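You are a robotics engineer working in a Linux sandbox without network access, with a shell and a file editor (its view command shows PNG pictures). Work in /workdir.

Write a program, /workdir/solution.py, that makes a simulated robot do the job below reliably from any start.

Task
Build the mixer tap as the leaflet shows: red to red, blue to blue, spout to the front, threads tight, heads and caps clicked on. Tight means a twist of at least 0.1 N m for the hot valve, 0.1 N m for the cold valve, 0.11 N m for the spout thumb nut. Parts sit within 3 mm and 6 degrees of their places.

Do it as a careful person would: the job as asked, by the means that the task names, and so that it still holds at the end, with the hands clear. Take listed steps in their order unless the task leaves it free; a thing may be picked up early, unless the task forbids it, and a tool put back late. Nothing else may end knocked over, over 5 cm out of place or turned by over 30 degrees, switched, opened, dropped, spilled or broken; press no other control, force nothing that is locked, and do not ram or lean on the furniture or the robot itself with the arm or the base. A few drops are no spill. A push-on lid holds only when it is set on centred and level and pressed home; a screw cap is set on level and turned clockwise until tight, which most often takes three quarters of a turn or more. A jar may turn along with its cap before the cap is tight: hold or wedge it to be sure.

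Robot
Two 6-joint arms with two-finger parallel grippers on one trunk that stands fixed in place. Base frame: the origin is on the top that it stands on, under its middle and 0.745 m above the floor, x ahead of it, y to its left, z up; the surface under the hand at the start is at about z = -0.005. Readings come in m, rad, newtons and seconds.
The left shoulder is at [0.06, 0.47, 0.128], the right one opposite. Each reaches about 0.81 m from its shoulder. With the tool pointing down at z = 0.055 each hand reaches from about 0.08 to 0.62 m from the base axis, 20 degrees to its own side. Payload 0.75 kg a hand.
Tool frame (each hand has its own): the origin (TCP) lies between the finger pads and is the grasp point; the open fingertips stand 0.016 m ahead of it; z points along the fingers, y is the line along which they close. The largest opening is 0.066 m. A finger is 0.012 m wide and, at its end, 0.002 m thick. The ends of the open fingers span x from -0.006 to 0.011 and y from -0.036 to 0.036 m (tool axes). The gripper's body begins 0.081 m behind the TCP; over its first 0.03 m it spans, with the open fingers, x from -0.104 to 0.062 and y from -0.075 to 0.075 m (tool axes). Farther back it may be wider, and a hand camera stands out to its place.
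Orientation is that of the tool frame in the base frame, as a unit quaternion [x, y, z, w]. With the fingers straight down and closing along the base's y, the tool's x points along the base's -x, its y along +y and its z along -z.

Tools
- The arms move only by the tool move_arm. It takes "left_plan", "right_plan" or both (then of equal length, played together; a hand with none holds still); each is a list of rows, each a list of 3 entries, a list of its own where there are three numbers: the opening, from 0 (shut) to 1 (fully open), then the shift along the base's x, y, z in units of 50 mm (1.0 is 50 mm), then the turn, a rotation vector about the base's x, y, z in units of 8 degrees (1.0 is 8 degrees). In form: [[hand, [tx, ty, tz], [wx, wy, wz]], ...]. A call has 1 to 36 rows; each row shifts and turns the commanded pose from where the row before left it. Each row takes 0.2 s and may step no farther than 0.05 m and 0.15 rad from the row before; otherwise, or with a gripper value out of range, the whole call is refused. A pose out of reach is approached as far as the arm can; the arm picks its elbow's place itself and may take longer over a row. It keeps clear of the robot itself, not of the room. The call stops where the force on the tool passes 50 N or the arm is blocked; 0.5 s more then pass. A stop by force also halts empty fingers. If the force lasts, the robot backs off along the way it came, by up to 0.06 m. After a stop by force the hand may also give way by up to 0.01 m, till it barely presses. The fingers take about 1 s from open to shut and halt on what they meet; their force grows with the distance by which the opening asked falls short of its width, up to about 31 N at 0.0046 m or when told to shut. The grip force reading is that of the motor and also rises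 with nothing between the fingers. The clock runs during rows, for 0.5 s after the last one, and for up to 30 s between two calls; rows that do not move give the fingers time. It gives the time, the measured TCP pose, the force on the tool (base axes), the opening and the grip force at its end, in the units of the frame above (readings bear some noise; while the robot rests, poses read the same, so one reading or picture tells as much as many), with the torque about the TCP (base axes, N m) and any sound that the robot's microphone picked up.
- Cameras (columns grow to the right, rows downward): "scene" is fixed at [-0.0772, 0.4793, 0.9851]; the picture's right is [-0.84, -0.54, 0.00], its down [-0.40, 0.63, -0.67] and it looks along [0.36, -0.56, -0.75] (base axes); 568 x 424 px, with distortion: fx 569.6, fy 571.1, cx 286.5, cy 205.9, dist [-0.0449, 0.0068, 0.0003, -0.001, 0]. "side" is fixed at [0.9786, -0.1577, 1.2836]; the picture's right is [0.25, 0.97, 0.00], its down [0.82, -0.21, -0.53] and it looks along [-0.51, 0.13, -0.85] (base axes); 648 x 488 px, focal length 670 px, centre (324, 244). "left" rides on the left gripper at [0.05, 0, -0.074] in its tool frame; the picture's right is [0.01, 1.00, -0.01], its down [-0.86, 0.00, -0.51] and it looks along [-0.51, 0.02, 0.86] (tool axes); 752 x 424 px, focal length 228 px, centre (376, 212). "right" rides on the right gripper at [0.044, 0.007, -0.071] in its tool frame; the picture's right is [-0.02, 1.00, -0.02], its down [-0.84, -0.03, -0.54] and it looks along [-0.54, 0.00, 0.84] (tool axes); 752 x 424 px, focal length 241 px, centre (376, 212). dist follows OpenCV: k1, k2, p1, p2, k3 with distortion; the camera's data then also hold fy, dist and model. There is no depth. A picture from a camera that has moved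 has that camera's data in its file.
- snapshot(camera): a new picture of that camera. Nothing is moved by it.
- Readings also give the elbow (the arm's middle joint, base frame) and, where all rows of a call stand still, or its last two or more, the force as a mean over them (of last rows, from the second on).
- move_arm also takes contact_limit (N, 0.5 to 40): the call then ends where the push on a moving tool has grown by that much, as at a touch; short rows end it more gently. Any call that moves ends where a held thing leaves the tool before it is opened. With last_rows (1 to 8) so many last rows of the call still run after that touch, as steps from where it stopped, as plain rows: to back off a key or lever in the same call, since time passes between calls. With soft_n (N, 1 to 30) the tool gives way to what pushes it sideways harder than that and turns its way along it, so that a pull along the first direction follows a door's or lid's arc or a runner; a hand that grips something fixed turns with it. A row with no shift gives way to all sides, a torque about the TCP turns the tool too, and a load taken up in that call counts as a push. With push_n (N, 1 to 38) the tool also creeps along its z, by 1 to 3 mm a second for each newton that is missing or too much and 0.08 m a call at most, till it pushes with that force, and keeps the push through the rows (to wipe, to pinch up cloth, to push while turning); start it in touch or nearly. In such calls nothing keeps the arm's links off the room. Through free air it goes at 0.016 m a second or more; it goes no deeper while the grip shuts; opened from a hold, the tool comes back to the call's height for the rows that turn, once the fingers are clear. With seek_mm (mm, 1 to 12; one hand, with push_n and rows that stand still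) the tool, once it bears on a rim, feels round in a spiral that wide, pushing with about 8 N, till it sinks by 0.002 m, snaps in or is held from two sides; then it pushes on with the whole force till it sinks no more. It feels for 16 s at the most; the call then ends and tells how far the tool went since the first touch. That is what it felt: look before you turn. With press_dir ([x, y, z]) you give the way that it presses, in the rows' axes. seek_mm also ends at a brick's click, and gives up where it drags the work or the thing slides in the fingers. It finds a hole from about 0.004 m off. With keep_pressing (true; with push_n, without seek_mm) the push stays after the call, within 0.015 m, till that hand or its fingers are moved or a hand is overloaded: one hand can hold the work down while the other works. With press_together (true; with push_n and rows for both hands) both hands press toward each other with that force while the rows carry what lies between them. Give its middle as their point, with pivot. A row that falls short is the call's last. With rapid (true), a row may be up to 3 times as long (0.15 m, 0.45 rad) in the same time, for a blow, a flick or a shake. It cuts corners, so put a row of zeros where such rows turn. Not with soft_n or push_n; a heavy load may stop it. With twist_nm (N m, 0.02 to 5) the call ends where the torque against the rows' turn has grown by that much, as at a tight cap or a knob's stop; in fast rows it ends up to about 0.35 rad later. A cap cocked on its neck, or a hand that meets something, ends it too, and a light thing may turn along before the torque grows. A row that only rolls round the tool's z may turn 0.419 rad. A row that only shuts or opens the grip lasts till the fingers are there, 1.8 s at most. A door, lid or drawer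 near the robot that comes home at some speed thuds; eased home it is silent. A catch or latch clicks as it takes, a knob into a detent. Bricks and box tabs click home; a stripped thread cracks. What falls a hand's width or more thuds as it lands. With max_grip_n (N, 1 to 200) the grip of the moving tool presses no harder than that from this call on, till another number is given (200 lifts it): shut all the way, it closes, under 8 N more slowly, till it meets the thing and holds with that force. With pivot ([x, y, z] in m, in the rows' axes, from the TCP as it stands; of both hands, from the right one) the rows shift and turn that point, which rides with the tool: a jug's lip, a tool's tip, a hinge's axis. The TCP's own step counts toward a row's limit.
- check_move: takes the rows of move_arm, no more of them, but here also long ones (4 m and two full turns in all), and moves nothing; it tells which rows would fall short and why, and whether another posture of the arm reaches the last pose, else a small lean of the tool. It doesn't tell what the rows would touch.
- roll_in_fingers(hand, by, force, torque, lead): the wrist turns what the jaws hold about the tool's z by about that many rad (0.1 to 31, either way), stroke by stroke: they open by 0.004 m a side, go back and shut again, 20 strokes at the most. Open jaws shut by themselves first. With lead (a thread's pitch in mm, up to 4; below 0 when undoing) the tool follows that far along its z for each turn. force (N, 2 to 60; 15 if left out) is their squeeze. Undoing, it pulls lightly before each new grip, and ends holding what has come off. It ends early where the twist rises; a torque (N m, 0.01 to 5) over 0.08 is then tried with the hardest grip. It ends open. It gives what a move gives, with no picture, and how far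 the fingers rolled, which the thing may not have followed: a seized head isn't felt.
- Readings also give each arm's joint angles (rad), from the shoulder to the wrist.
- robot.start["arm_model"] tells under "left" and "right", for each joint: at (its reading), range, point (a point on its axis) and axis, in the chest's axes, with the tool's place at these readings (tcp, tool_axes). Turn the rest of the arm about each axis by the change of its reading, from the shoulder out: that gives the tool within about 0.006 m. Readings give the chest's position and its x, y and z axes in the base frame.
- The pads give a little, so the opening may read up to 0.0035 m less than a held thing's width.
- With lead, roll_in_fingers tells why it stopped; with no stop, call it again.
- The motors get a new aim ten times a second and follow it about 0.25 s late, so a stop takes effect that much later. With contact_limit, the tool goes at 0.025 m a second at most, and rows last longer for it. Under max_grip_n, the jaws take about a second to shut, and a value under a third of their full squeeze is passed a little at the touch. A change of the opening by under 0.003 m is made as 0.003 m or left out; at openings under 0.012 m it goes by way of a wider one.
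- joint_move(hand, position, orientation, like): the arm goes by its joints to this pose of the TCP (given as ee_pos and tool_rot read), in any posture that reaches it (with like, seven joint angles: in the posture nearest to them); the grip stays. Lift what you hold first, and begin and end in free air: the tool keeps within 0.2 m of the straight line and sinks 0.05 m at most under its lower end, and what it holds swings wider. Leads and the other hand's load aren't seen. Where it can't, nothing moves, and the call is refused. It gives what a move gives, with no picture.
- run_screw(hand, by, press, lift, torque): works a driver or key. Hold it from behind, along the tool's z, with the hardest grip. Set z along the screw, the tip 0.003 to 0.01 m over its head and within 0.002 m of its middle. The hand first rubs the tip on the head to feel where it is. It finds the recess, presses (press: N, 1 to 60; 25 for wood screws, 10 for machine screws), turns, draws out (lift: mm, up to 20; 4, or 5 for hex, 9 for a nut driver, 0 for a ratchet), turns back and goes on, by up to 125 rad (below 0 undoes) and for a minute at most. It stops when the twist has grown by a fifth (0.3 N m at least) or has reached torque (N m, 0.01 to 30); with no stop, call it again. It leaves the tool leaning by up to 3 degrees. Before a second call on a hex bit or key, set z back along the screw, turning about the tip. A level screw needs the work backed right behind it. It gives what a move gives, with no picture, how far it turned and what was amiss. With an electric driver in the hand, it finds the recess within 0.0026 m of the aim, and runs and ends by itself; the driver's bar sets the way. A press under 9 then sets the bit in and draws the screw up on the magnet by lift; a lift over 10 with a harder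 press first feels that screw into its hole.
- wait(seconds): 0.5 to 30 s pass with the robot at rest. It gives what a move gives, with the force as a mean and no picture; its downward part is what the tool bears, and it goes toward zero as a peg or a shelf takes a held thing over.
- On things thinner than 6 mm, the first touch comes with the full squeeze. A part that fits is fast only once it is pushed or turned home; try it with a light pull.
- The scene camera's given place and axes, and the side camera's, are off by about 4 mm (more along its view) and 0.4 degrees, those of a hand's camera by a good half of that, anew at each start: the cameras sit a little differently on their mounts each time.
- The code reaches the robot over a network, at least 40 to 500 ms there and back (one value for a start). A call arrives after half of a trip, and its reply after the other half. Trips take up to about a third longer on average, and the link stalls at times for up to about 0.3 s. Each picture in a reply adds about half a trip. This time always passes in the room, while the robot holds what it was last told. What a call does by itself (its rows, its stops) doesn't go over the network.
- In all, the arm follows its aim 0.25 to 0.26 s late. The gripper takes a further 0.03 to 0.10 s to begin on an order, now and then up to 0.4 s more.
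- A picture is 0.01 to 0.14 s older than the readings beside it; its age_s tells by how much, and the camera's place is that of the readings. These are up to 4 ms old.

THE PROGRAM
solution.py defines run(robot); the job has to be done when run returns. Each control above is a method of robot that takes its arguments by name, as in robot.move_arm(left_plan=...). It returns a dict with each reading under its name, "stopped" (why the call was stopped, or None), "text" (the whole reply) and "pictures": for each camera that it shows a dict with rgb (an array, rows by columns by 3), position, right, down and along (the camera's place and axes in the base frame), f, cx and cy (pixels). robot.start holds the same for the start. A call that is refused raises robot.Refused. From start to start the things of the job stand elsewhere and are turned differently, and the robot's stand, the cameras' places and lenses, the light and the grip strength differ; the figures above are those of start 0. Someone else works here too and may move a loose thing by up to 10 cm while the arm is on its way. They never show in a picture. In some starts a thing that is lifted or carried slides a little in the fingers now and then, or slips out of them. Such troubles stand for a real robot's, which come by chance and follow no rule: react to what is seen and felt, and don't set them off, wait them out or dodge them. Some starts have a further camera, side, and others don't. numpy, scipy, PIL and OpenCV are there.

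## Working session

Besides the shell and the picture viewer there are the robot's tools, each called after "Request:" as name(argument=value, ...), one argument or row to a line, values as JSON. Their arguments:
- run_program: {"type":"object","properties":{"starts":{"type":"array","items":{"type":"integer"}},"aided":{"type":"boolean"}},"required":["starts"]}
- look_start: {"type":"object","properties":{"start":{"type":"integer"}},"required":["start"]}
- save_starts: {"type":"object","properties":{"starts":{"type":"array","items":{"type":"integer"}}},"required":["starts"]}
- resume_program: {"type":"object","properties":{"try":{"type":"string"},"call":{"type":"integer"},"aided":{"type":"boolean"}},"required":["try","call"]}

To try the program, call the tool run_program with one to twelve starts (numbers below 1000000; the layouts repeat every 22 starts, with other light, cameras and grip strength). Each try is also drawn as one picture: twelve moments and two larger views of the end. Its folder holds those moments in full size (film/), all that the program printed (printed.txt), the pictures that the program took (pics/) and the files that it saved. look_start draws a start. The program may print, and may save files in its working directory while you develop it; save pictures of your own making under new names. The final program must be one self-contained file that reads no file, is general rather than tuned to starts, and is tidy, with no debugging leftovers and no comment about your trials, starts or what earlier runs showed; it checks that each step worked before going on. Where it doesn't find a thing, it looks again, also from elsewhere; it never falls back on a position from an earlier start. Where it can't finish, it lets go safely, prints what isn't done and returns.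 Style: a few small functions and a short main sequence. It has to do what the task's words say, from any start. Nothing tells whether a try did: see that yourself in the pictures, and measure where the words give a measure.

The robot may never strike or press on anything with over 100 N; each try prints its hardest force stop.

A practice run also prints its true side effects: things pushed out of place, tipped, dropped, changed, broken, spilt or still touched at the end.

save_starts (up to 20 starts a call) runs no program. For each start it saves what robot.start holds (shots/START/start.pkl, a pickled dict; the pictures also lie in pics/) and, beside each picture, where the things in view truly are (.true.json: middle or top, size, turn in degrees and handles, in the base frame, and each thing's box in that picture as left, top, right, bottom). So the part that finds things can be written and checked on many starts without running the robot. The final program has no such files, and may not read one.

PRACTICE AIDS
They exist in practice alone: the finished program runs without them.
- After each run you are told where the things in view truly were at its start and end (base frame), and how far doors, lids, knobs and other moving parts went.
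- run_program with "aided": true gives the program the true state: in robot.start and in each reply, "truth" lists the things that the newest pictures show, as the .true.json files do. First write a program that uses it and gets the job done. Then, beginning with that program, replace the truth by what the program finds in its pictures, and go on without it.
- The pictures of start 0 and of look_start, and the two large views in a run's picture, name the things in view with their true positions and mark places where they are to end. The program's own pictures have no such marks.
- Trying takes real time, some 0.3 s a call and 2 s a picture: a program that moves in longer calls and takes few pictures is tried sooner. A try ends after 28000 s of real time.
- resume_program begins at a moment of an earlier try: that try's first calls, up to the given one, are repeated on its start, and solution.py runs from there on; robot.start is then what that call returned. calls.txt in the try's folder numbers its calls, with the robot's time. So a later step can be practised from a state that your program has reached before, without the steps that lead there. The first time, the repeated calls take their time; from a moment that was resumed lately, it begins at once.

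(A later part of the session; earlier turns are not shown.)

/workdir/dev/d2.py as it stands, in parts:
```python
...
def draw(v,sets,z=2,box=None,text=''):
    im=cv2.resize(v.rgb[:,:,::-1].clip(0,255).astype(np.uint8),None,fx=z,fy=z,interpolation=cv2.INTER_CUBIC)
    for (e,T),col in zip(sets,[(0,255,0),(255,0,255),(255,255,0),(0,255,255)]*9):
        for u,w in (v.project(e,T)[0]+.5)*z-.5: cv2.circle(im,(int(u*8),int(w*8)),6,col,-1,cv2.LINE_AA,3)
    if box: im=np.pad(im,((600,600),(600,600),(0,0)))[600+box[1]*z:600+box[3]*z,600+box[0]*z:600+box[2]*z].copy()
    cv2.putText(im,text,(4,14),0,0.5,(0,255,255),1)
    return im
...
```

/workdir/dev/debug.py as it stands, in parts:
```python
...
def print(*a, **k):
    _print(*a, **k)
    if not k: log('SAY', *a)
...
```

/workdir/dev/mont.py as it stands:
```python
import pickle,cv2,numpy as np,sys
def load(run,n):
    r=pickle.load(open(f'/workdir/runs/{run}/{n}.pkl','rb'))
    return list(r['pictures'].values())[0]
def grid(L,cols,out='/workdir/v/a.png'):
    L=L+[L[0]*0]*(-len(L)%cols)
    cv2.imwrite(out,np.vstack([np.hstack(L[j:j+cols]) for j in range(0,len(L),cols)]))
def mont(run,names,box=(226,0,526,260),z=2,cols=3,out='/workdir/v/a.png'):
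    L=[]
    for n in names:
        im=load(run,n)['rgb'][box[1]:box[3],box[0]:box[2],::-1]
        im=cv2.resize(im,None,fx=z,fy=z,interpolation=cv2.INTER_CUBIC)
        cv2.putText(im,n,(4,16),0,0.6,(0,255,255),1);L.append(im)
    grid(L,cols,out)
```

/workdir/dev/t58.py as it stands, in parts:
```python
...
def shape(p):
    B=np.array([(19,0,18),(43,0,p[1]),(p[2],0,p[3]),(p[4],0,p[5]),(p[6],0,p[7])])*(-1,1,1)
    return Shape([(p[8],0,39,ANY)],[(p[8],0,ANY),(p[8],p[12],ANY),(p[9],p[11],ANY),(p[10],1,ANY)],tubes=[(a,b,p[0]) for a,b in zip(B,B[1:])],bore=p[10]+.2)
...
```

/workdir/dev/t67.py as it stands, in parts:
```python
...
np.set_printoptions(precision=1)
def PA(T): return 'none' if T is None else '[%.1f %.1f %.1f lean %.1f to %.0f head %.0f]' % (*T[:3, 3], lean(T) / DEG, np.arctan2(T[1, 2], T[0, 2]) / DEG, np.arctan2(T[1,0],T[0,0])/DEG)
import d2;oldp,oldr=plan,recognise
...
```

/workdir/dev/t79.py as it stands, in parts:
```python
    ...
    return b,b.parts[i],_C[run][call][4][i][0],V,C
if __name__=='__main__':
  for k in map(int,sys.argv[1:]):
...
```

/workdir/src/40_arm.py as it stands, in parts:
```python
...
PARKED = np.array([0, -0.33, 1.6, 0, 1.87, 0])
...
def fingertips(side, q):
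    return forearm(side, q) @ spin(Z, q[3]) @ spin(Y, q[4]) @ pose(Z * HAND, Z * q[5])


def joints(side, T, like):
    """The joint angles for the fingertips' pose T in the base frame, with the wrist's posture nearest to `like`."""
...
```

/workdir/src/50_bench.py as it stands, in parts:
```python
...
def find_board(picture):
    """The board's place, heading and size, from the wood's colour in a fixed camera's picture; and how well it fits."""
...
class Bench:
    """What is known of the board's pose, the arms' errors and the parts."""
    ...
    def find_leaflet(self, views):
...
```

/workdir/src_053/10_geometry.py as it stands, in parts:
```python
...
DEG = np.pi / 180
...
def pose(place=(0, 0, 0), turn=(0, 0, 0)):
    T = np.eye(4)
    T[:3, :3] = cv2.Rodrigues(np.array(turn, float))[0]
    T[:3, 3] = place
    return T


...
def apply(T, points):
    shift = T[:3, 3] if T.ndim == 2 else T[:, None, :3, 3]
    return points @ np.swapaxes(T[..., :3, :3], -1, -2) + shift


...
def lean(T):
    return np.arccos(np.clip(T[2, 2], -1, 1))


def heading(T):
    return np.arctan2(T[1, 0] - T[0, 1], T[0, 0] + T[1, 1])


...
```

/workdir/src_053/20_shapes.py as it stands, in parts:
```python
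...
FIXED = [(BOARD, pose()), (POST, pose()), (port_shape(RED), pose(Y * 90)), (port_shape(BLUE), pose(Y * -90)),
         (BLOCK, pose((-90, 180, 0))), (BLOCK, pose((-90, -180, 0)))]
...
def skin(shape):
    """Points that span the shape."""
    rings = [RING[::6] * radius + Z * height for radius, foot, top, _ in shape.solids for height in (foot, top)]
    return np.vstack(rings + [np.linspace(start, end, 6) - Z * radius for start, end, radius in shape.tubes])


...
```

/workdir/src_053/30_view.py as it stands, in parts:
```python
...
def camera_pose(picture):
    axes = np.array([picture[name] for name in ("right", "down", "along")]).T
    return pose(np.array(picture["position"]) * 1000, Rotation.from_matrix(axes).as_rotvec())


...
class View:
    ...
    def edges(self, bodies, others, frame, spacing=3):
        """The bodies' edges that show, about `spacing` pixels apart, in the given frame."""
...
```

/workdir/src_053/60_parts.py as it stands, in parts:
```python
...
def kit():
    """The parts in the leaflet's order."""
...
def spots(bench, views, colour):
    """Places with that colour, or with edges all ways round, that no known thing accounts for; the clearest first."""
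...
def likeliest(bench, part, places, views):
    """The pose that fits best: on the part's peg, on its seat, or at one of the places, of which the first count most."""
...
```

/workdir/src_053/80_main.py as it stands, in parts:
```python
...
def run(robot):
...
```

View /workdir/runs/053_start2202/film.png

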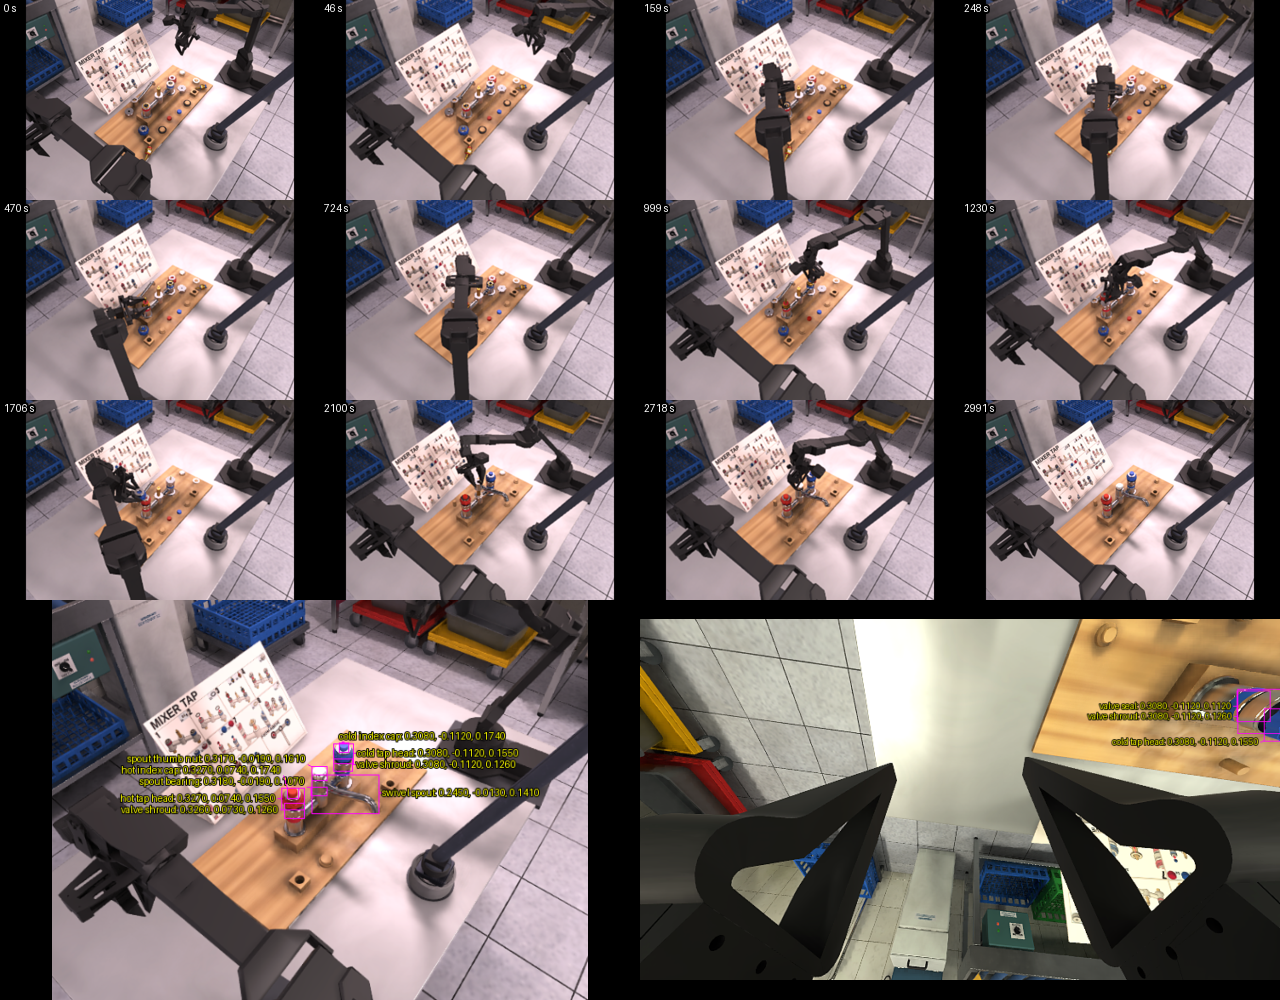

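```bash
cd /workdir/runs; ls 053_start2202 053_start2202/film; ls 053_start2202/pics | wc -l; ls 053_start2202/pics | tail -4; head -5 053_start2202/calls.txt | cut -c1-250; cat 053_start2202/printed.txt; grep -ciE "thud|crack" 053*/calls.txt
```

```text
053_start2202:
calls.txt
film
film.png
pics
printed.txt
solution.py

053_start2202/film:
00_0s.png
01_46s.png
02_159s.png
03_248s.png
04_470s.png
05_724s.png
06_999s.png
07_1230s.png
08_1706s.png
09_2100s.png
10_2718s.png
11_2991s.png
418
958_left.json
958_left.png
964_left.json
964_left.png
1 4.4 s joint_move
2 5.7 s move_arm
3 7.9 s joint_move
4 9.3 s move_arm
5 9.5 s snapshot
hot head: it is not on its seat
spout: it has turned in the fingers
spout: it does not go in
The tap is built.
053_start2200/calls.txt:0
053_start2201/calls.txt:0
053_start2202/calls.txt:0
053_start2203/calls.txt:0
053_start2206/calls.txt:0
053_start2207/calls.txt:0
```

```bash
cd /workdir/dev && cat > p.py <<'EOF'
# p.py RUN FROM TO [step] : montage of the hand pictures between two calls
import sys,glob,cv2,os,numpy as np
from mont import grid
F=sorted(glob.glob('/workdir/runs/%s/pics/*.png'%sys.argv[1]),key=lambda f:int(os.path.basename(f).split('_')[0]))
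L=[]
for f in [f for f in F if int(sys.argv[2])<=int(os.path.basename(f).split('_')[0])<=int(sys.argv[3])][::int(sys.argv[4]) if len(sys.argv)>4 else 1]:
    im=cv2.resize(cv2.imread(f)[40:380,186:566],(190,170),interpolation=cv2.INTER_AREA);cv2.putText(im,os.path.basename(f)[:-4],(3,12),0,0.45,(0,255,255),1);L.append(im)
grid(L,min(8,len(L)));print(len(L))
EOF
ls ../runs/053_start2202/pics/*.png | wc -l; awk '$2>1150 && $2<1160' ../runs/053_start2202/calls.txt | head -2; ls ../runs/053_start2202/pics | sort -n | tail -2; python p.py 053_start2202 800 1130
```

```text
209
761 1150.3 s move_arm
762 1151.7 s move_arm
2050_right.json
2050_right.png
34
```

View /workdir/v/a.png

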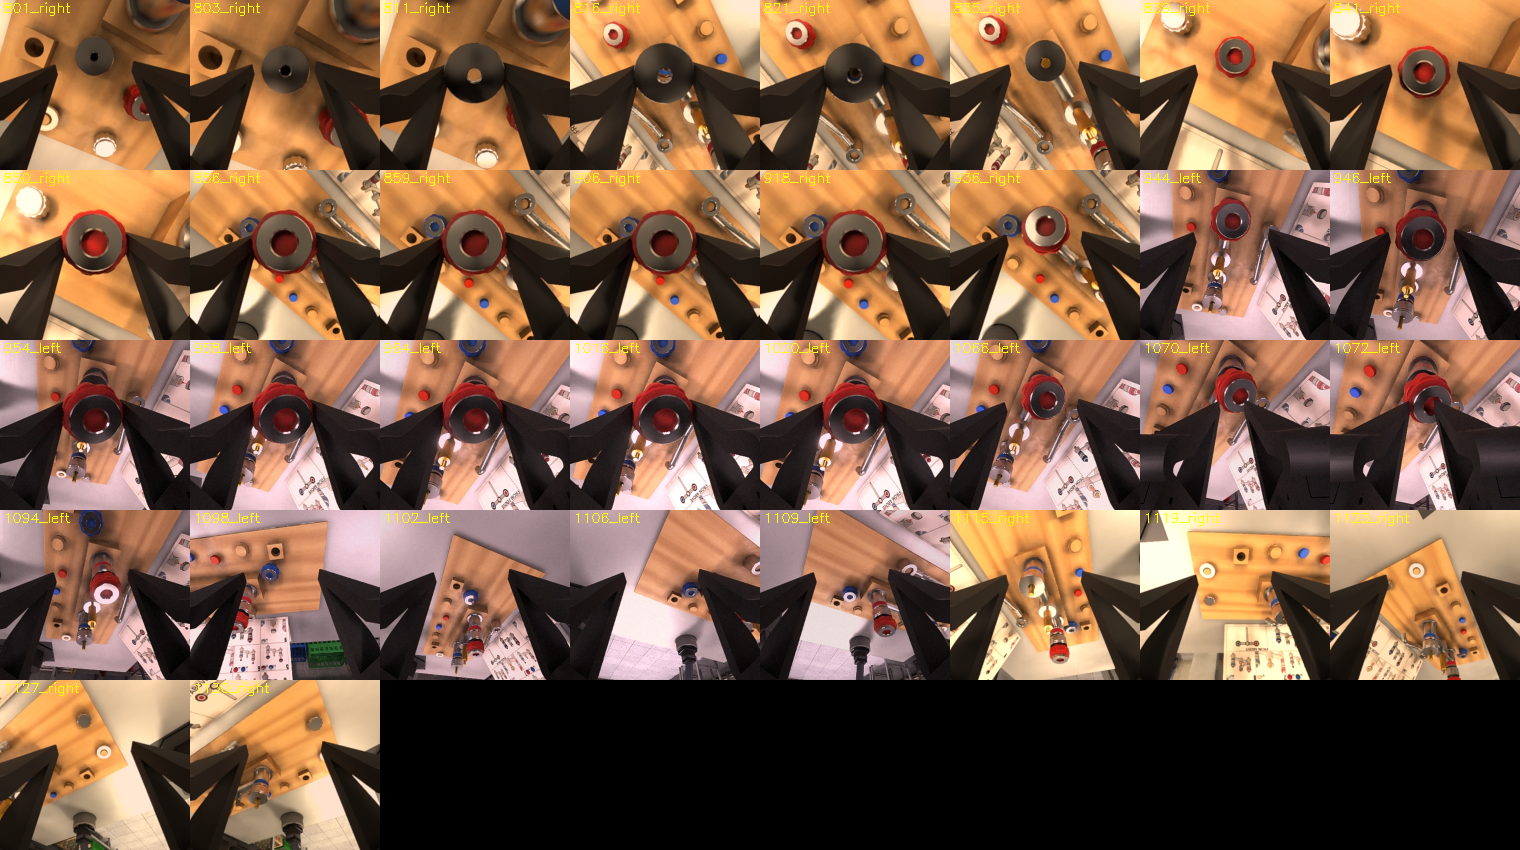

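Request:
run_program(
  starts=[2209,2210,2212,2213,2215,2216],
)

```text
start 2209: the program ran to its end; ended at 2173 s after 1442 calls; force stops 0; side effects: none; picture: runs/054_start2209/film.png
truly, at the start (base frame, m): valve seal middle [0.24, 0.044, 0.018], turned 86.0 degrees; valve shroud middle [0.34, 0.131, 0.019], turned 130.0 degrees; valve seal middle [0.238, -0.145, 0.018], turned 95.0 degrees; valve shroud middle [0.311, -0.224, 0.019], turned -101.0 degrees; spout bearing middle [0.285, -0.299, 0.019], turned 109.0 degrees; swivel spout middle [0.428, -0.057, 0.038], turned -1.0 degrees; hot valve middle [0.198, 0.129, 0.013], turned -124.0 degrees; hot tap head middle [0.422, -0.233, 0.024], turned -19.0 degrees; hot index cap middle [0.231, -0.027, 0.016], turned 151.0 degrees; cold valve middle [0.343, -0.287, 0.021], turned 125.0 degrees; cold tap head middle [0.424, 0.085, 0.024], turned 21.0 degrees; cold index cap middle [0.237, -0.061, 0.016], turned 115.0 degrees; spout thumb nut middle [0.255, -0.373, 0.006], turned -142.0 degrees
truly, at the end (base frame, m): valve seal middle [0.335, 0.033, 0.1], turned 126.0 degrees; valve shroud middle [0.334, 0.033, 0.113], turned 130.0 degrees; valve seal middle [0.333, -0.137, 0.1], turned 63.0 degrees; valve shroud middle [0.332, -0.138, 0.113], turned -9.0 degrees; spout bearing middle [0.334, -0.053, 0.096], turned 139.0 degrees; swivel spout middle [0.267, -0.053, 0.127], turned -90.0 degrees; hot valve middle [0.335, 0.033, 0.116], turned -162.0 degrees; hot tap head middle [0.335, 0.033, 0.139], turned -64.0 degrees; hot index cap middle [0.335, 0.033, 0.157], turned 151.0 degrees; cold valve middle [0.332, -0.138, 0.116], turned 160.0 degrees; cold tap head middle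 [0.332, -0.138, 0.139], turned 80.0 degrees; cold index cap middle [0.332, -0.138, 0.157], turned 70.0 degrees; spout thumb nut middle [0.334, -0.052, 0.144], turned -124.0 degrees
hot head: it is not where it should be
The tap is built.

start 2210: the program ran to its end; ended at 1989 s after 1504 calls; force stops 0; side effects: none; picture: runs/054_start2210/film.png
truly, at the start (base frame, m): valve seal middle [0.186, 0.03, 0.015], turned 100.0 degrees; valve shroud middle [0.304, 0.156, 0.016], turned 100.0 degrees; valve seal middle [0.196, -0.175, 0.015], turned -94.0 degrees; valve shroud middle [0.316, -0.219, 0.016], turned 127.0 degrees; spout bearing middle [0.255, -0.338, 0.016], turned -95.0 degrees; swivel spout middle [0.396, -0.068, 0.036], turned 3.0 degrees; hot valve middle [0.212, 0.169, 0.018], turned 26.0 degrees; hot tap head middle [0.36, 0.122, 0.021], turned -29.0 degrees; hot index cap middle [0.188, -0.052, 0.013], turned 104.0 degrees; cold valve middle [0.078, -0.232, 0.006], turned -43.0 degrees; cold tap head middle [0.387, -0.261, 0.021], turned -77.0 degrees; cold index cap middle [0.194, -0.112, 0.013], turned -157.0 degrees; spout thumb nut middle [0.334, -0.37, 0.014], turned 2.0 degrees; mixer body middle [0.293, -0.067, 0.082], turned -87.0 degrees; mixer tap board middle [0.293, -0.067, 0.016], turned -87.0 degrees
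truly, at the end (base frame, m): valve seal middle [0.289, 0.022, 0.103], turned 96.0 degrees; valve shroud middle [0.289, 0.023, 0.118], turned 102.0 degrees; valve seal middle [0.296, -0.161, 0.103], turned -121.0 degrees; valve shroud middle [0.296, -0.161, 0.118], turned -128.0 degrees; spout bearing middle [0.293, -0.069, 0.099], turned -63.0 degrees; swivel spout middle [0.22, -0.071, 0.133], turned -88.0 degrees; hot valve middle [0.288, 0.023, 0.121], turned -57.0 degrees; hot tap head middle [0.288, 0.023, 0.146], turned -44.0 degrees; hot index cap middle [0.288, 0.023, 0.165], turned 135.0 degrees; cold valve middle [0.296, -0.161, 0.121], turned 83.0 degrees; cold tap head middle [0.296, -0.161, 0.146], turned -63.0 degrees; cold index cap middle [0.296, -0.161, 0.165], turned -173.0 degrees; spout thumb nut middle [0.292, -0.069, 0.152], turned 31.0 degrees
The tap is built.

start 2212: the program ran to its end; ended at 2602 s after 1443 calls; force stops 0; side effects: none; picture: runs/054_start2212/film.png
truly, at the start (base frame, m): valve seal middle [0.268, 0.025, 0.022], turned 76.0 degrees; valve shroud middle [0.456, -0.247, 0.023], turned 105.0 degrees; valve seal middle [0.259, -0.18, 0.022], turned -107.0 degrees; valve shroud middle [0.365, -0.27, 0.023], turned -112.0 degrees; spout bearing middle [0.305, -0.348, 0.022], turned 96.0 degrees; swivel spout middle [0.468, -0.091, 0.043], turned -2.0 degrees; hot valve middle [0.322, 0.136, 0.024], turned -32.0 degrees; hot tap head middle [0.379, 0.081, 0.028], turned 126.0 degrees; hot index cap middle [0.265, -0.045, 0.019], turned 170.0 degrees; cold valve middle [0.157, -0.335, 0.012], turned 49.0 degrees; cold tap head middle [0.453, 0.057, 0.028], turned -98.0 degrees; cold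 index cap middle [0.255, -0.098, 0.019], turned -1.0 degrees; spout thumb nut middle [0.303, -0.225, 0.021], turned -81.0 degrees; mixer body middle [0.366, -0.082, 0.088], turned -92.0 degrees; mixer tap board middle [0.366, -0.082, 0.023], turned -92.0 degrees; mixer tap leaflet middle [0.634, -0.128, 0.132], turned -91.0 degrees
truly, at the end (base frame, m): valve seal middle [0.369, 0.009, 0.11], turned 145.0 degrees; valve shroud middle [0.369, 0.008, 0.124], turned -1.0 degrees; valve seal middle [0.361, -0.175, 0.11], turned -137.0 degrees; valve shroud middle [0.36, -0.176, 0.124], turned -37.0 degrees; spout bearing middle [0.366, -0.083, 0.105], turned 126.0 degrees; swivel spout middle [0.293, -0.08, 0.139], turned -93.0 degrees; hot valve middle [0.369, 0.009, 0.127], turned -120.0 degrees; hot tap head middle [0.369, 0.009, 0.152], turned -114.0 degrees; hot index cap middle [0.369, 0.009, 0.171], turned 170.0 degrees; cold valve middle [0.36, -0.175, 0.127], turned 106.0 degrees; cold tap head middle [0.36, -0.175, 0.152], turned 117.0 degrees; cold index cap middle [0.36, -0.175, 0.171], turned -2.0 degrees; spout thumb nut middle [0.365, -0.083, 0.158], turned 14.0 degrees
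The tap is built.

start 2213: the program ran to its end; ended at 2082 s after 1374 calls; force stops 0; side effects: none; picture: runs/054_start2213/film.png
truly, at the start (base frame, m): valve seal middle [0.185, 0.081, 0.017], turned 99.0 degrees; valve shroud middle [0.249, 0.205, 0.018], turned 96.0 degrees; valve seal middle [0.202, -0.106, 0.017], turned 114.0 degrees; valve shroud middle [0.351, 0.143, 0.018], turned -108.0 degrees; spout bearing middle [0.263, -0.253, 0.017], turned 87.0 degrees; swivel spout middle [0.381, 0.0, 0.036], turned 6.0 degrees; hot valve middle [0.061, 0.145, 0.008], turned 56.0 degrees; hot tap head middle [0.305, -0.167, 0.023], turned -178.0 degrees; hot index cap middle [0.189, 0.004, 0.015], turned 38.0 degrees; cold valve middle [0.387, -0.252, 0.022], turned -81.0 degrees; cold tap head middle [0.375, -0.145, 0.023], turned 75.0 degrees; cold index cap middle [0.215, -0.025, 0.015], turned -20.0 degrees; spout thumb nut middle [0.448, -0.231, 0.009], turned -32.0 degrees; mixer body middle [0.287, -0.004, 0.078], turned -85.0 degrees; mixer tap board middle [0.287, -0.004, 0.018], turned -85.0 degrees; mixer tap leaflet middle [0.557, 0.03, 0.129], turned -85.0 degrees
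truly, at the end (base frame, m): valve seal middle [0.278, 0.079, 0.098], turned 98.0 degrees; valve shroud middle [0.278, 0.081, 0.111], turned 67.0 degrees; valve seal middle [0.295, -0.088, 0.098], turned 63.0 degrees; valve shroud middle [0.294, -0.087, 0.111], turned 87.0 degrees; spout bearing middle [0.287, -0.004, 0.093], turned 118.0 degrees; swivel spout middle [0.221, -0.01, 0.124], turned -85.0 degrees; hot valve middle [0.278, 0.08, 0.114], turned 133.0 degrees; hot tap head middle [0.278, 0.08, 0.136], turned 123.0 degrees; hot index cap middle [0.278, 0.08, 0.154], turned 68.0 degrees; cold valve middle [0.294, -0.088, 0.114], turned 27.0 degrees; cold tap head middle [0.294, -0.088, 0.136], turned 106.0 degrees; cold index cap middle [0.294, -0.088, 0.154], turned -111.0 degrees; spout thumb nut middle [0.286, -0.004, 0.142], turned -131.0 degrees
The tap is built.

start 2215: the program ran to its end; ended at 1920 s after 1493 calls; force stops 0; side effects: none; picture: runs/054_start2215/film.png
truly, at the start (base frame, m): valve seal middle [0.115, 0.073, 0.016], turned -121.0 degrees; valve shroud middle [0.288, 0.117, 0.017], turned 80.0 degrees; valve seal middle [0.096, -0.116, 0.016], turned -108.0 degrees; valve shroud middle [0.209, -0.254, 0.017], turned -168.0 degrees; spout bearing middle [0.128, -0.274, 0.016], turned 68.0 degrees; swivel spout middle [0.296, -0.045, 0.036], turned -6.0 degrees; hot valve middle [0.22, 0.237, 0.018], turned 96.0 degrees; hot tap head middle [0.282, -0.212, 0.022], turned 37.0 degrees; hot index cap middle [0.11, 0.02, 0.014], turned 179.0 degrees; cold valve middle [0.035, -0.197, 0.007], turned 137.0 degrees; cold tap head middle [0.255, 0.168, 0.022], turned -98.0 degrees; cold index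 cap middle [0.13, -0.019, 0.014], turned -127.0 degrees; spout thumb nut middle [0.259, -0.322, 0.015], turned -144.0 degrees; mixer tap leaflet middle [0.446, -0.099, 0.128], turned -96.0 degrees; mixer body middle [0.201, -0.03, 0.078], turned -96.0 degrees; mixer tap board middle [0.201, -0.03, 0.017], turned -96.0 degrees
truly, at the end (base frame, m): valve seal middle [0.206, 0.046, 0.098], turned -137.0 degrees; valve shroud middle [0.206, 0.047, 0.112], turned 36.0 degrees; valve seal middle [0.187, -0.124, 0.098], turned -178.0 degrees; valve shroud middle [0.187, -0.124, 0.112], turned -153.0 degrees; spout bearing middle [0.197, -0.039, 0.094], turned 67.0 degrees; swivel spout middle [0.13, -0.03, 0.126], turned -97.0 degrees; hot valve middle [0.206, 0.047, 0.114], turned 177.0 degrees; hot tap head middle [0.206, 0.047, 0.138], turned -53.0 degrees; hot index cap middle [0.206, 0.047, 0.155], turned 62.0 degrees; cold valve middle [0.187, -0.124, 0.114], turned -64.0 degrees; cold tap head middle [0.187, -0.124, 0.138], turned -9.0 degrees; cold index cap middle [0.187, -0.124, 0.155], turned 172.0 degrees; spout thumb nut middle [0.197, -0.038, 0.143], turned 118.0 degrees
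cold valve: the fingers do not reach round it
The tap is built.

start 2216: the program ran to its end; ended at 3523 s after 2112 calls; force stops 0; side effects: none; picture: runs/054_start2216/film.png
truly, at the start (base frame, m): valve seal middle [0.17, 0.064, 0.013], turned 85.0 degrees; valve shroud middle [0.28, 0.139, 0.014], turned -80.0 degrees; valve seal middle [0.187, -0.136, 0.013], turned 110.0 degrees; valve shroud middle [0.348, 0.157, 0.014], turned -47.0 degrees; spout bearing middle [0.25, -0.294, 0.014], turned 82.0 degrees; swivel spout middle [0.379, -0.024, 0.034], turned 5.0 degrees; hot valve middle [0.113, 0.22, 0.011], turned 136.0 degrees; hot tap head middle [0.391, -0.197, 0.019], turned -177.0 degrees; hot index cap middle [0.191, -0.08, 0.011], turned 50.0 degrees; cold valve middle [0.181, -0.397, 0.004], turned -126.0 degrees; cold tap head middle [0.297, -0.203, 0.019], turned 92.0 degrees; cold index cap middle [0.178, -0.015, 0.011], turned 155.0 degrees; spout thumb nut middle [0.386, -0.344, 0.0], turned 63.0 degrees; mixer body middle [0.278, -0.027, 0.079], turned -85.0 degrees; mixer tap board middle [0.278, -0.027, 0.014], turned -85.0 degrees; mixer tap leaflet middle [0.542, -0.068, 0.124], turned -88.0 degrees
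truly, at the end (base frame, m): valve seal middle [0.272, 0.057, 0.1], turned 87.0 degrees; valve shroud middle [0.286, -0.123, 0.114], turned -33.0 degrees; valve seal middle [0.286, -0.123, 0.1], turned 97.0 degrees; valve shroud middle [0.271, 0.056, 0.114], turned -61.0 degrees; spout bearing middle [0.279, -0.033, 0.095], turned 116.0 degrees; swivel spout middle [0.209, -0.038, 0.129], turned -86.0 degrees; hot valve middle [0.271, 0.057, 0.117], turned 91.0 degrees; hot tap head middle [0.271, 0.057, 0.142], turned -41.0 degrees; hot index cap middle [0.271, 0.057, 0.16], turned 155.0 degrees; cold valve middle [0.286, -0.123, 0.117], turned -89.0 degrees; cold tap head middle [0.286, -0.123, 0.142], turned 169.0 degrees; cold index cap middle [0.286, -0.123, 0.16], turned 140.0 degrees; spout thumb nut middle [0.279, -0.033, 0.147], turned -22.0 degrees
cold valve: something is in the hand's way
spout: it has turned in the fingers
spout: it does not go in
spout: it does not go in
spout: it is not where it should be
The tap is built.
```

```bash
cd /workdir/dev && python p.py 054_start2216 1250 2100
```

```text
78
```

View /workdir/v/a.png

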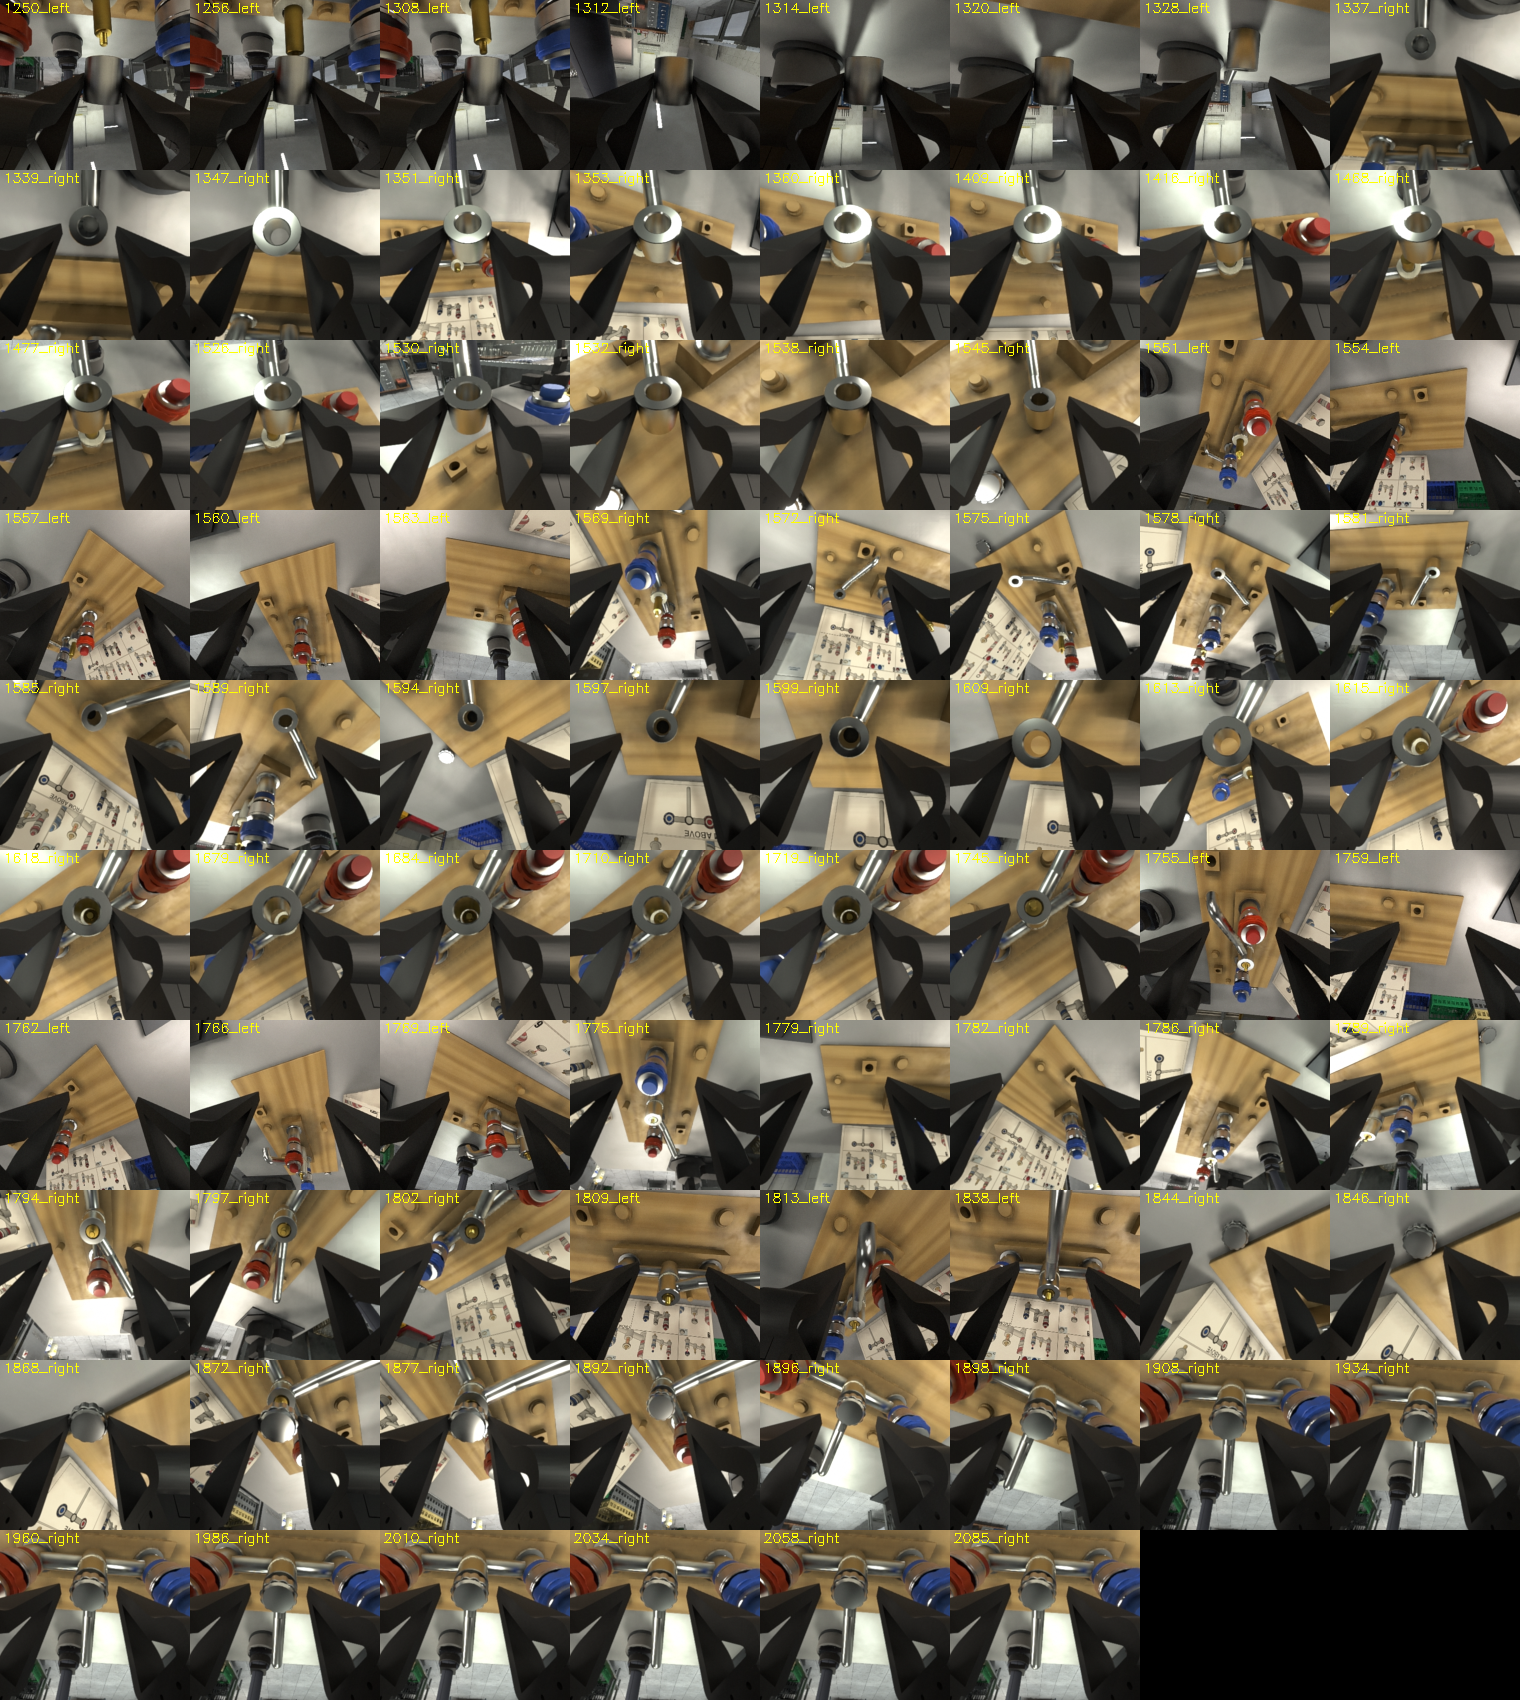

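```bash
cd /workdir/dev && python p.py 054_start2216 1215 1250 && cp ../v/a.png ../v/b.png && python p.py 053_start2202 1440 1860 && python -c "
import cv2,numpy as np
a=cv2.imread('/workdir/v/a.png');b=cv2.imread('/workdir/v/b.png');b=np.pad(b,((0,0),(0,max(0,a.shape[1]-b.shape[1])),(0,0)));cv2.imwrite('/workdir/v/a.png',np.vstack([b,a]))"; for r in ../runs/04[78]* ../runs/05[12]*; do echo -n "$(basename $r) "; awk '/PLAN spout/{f=1} /DONE spout/{f=0} f&&/grip 0.0/{printf "F%s ", $9} f&&/inspect/{match($0,/-> \[[^]]*\]/);s=substr($0,RSTART,RLENGTH);split(s,w," ");printf "%s ",w[6]} f&&/FEEL/{printf "FEEL "}' $r/log.txt; echo; done
```

```text
1
35
047_start22 F32.9 20.2 20.5 20.5 
047_start28 F32.8 2.9 3.2 3.2 
047_start29 F33.6 0.4 0.8 0.8 
047_start31 F32.9 20.1 20.4 20.4 
047_start32 F31.9 19.9 19.9 19.9 FEEL 
047_start37 F32.5 9.7 9.6 9.5 
048_start23 F31.1 9.6 9.3 9.2 
048_start39 F32.8 0.7 0.6 0.5 
048_start40 F33.1 13.5 13.6 13.6 
048_start42 F33.1 19.6 19.6 19.6 
048_start43 F33.5 29.9 29.9 29.9 F32.3 8.2 7.8 8.0 
048_start47 F33.2 10.1 10.2 10.2 
051_start55 
051_start56 F32.6 20.4 20.6 20.7 20.7 
051_start58 F33.5 19.7 19.9 20.2 20.2 
051_start60 F33.0 10.0 9.6 9.5 9.4 
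051_start68 F33.1 20.6 20.9 21.0 21.0 
051_start79 F33.3 0.1 0.3 0.6 0.6 
052_start63 F32.5 20.9 11.0 11.0 11.0 
052_start70 F33.1 19.8 19.9 20.0 20.1 
052_start71 F33.0 19.4 19.5 19.6 19.6 
052_start74 F33.2 19.6 19.8 20.0 20.0 
052_start77 F32.9 1.1 1.0 1.0 1.0 
```

View /workdir/v/a.png

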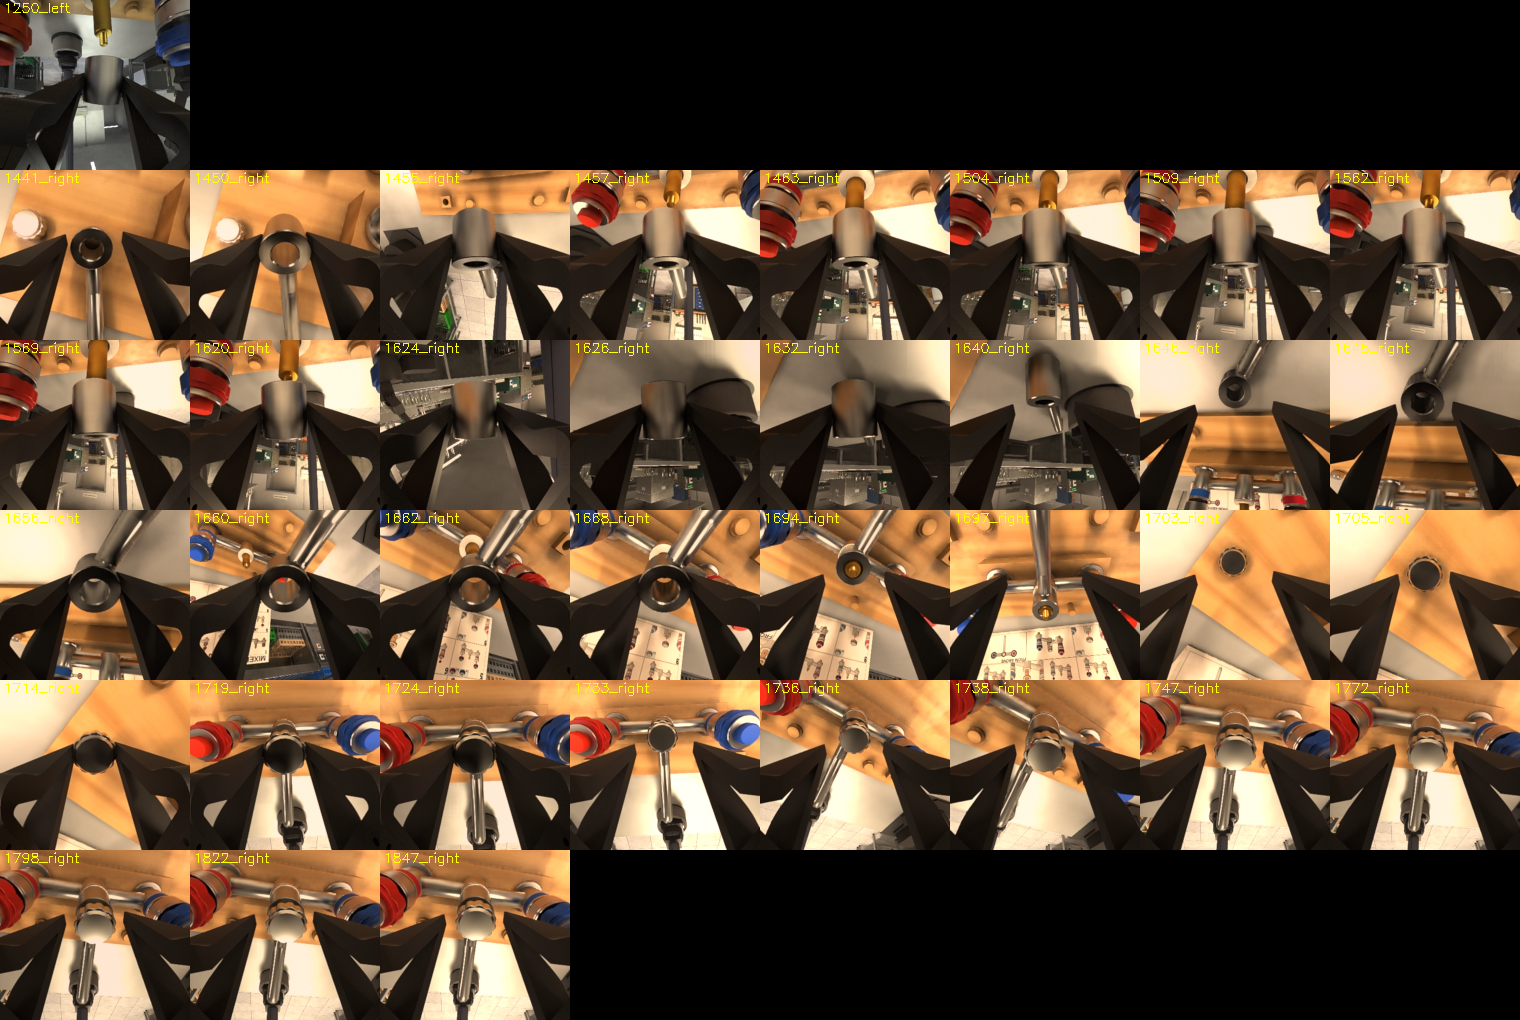

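Request:
save_starts(
  starts=[2216,2202],
)

```text
shots/2216: start.pkl, pics/000_scene.true.json, pics/000_right.true.json, pics/000_left.true.json, pics/000_side.true.json
shots/2202: start.pkl, pics/000_scene.true.json, pics/000_right.true.json, pics/000_left.true.json, pics/000_side.true.json
```

```bash
cd /workdir/runs/054_start2216/pics && ls | sort -n | head -30 | tr '\n' ' '; cat 1572_right.json | head -c 700
```

```text
000_left.json 000_left.png 000_right.json 000_right.png 000_scene.json 000_scene.png 000_side.json 000_side.png 006_left.json 006_left.png 011_left.json 011_left.png 015_left.json 015_left.png 020_left.json 020_left.png 024_left.json 024_left.png 031_right.json 031_right.png 035_right.json 035_right.png 039_right.json 039_right.png 044_right.json 044_right.png 047_right.json 047_right.png 054_right.json 054_right.png {"position": [0.1381, -0.2685, 0.297], "right": [-0.3221, 0.9439, -0.0731], "down": [0.7224, 0.295, 0.6253], "along": [0.6118, 0.1486, -0.7769], "f": 223.7, "cx": 376.0, "cy": 212.0, "age_s": 0.091}
```

```bash
cd /workdir/dev && cat > t83.py <<'EOF'
# replays the pictures of a run made without the hooks
from d2 import *
import os,d2
def PA(T): return 'none' if T is None else '[%.1f %.1f %.1f lean %.1f to %.0f head %.0f]' % (*T[:3, 3], lean(T) / DEG, np.arctan2(T[1, 2], T[0, 2]) / DEG, heading(T)/DEG)
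class Rob:
    Refused=KeyError
    def snapshot(s,camera): return dict(text='',pictures={camera:s.pic})
def replay(run):
    r=Rob();r.start=pickle.load(open('/workdir/shots/%s/start.pkl'%run.split('start')[1],'rb'));b=Bench(r,kit())
    P=r.start['pictures'];b.state[:5]=max(find_board(P[n]) for n in('scene','side') if n in P)[1]
    M={a.name:inv(fingertips(a.side,a.q))@camera_pose(P[a.name]) for a in b.arms}
    F={int(os.path.basename(f).split('_')[0]):f for f in glob.glob('/workdir/runs/%s/pics/*.png'%run)}
    def look(n,opening=66):
        f=F[n];a=b.arms['right' in os.path.basename(f)];r.pic=dict(json.load(open(f[:-3]+'json')),rgb=cv2.imread(f)[:,:,::-1])
        T=camera_pose(r.pic)@inv(M[a.name]);a.q=joints(a.side,T,PARKED);a.opening=opening;v=a.look();v.n=n;v.arm=a;return v
    return b,look,sorted(F)[1:]
if __name__=='__main__':
    b,look,N=replay('054_start2216');V=[look(n) for n in N[:10]];b.find_leaflet(V)
    for p in b.parts[:11]: p.pose=p.seat
    p=b.parts[11]
    V=[look(n) for n in N if 1551<=n<=1581];C=[look(n) for n in (1585,1589,1594)];print([v.located for v in V+C])
    for k in range(3):
        T=likeliest(b,p,spots(b,V,None),V);print(PA(T));place=apply(T,Z*skin(p.shape).mean(0));T=likeliest(b,p,[place],V+C);print(PA(T))
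    W=V[6:9]+C+[look(1597),look(1599,48)]
    grid([draw(v,[(v.edges([(p.shape,T)],FIXED,pose(),6),pose())],1,(186,40,566,380),str(v.n)) for v in W],4)
EOF
python t83.py
```

```text
[np.True_, np.True_, np.True_, np.True_, np.True_, np.True_, np.True_, np.True_, np.True_, np.True_, np.True_, np.True_, np.True_]
[46.8 -224.3 5.5 lean 13.2 to 151 head -29]
[44.6 -220.6 2.3 lean 8.5 to 168 head 62]
[48.0 -224.3 5.6 lean 14.9 to 154 head -31]
[46.3 -224.0 4.8 lean 13.3 to 151 head -8]
[46.9 -223.8 5.2 lean 13.0 to 154 head -32]
[45.8 -224.1 4.9 lean 12.7 to 148 head -26]
```

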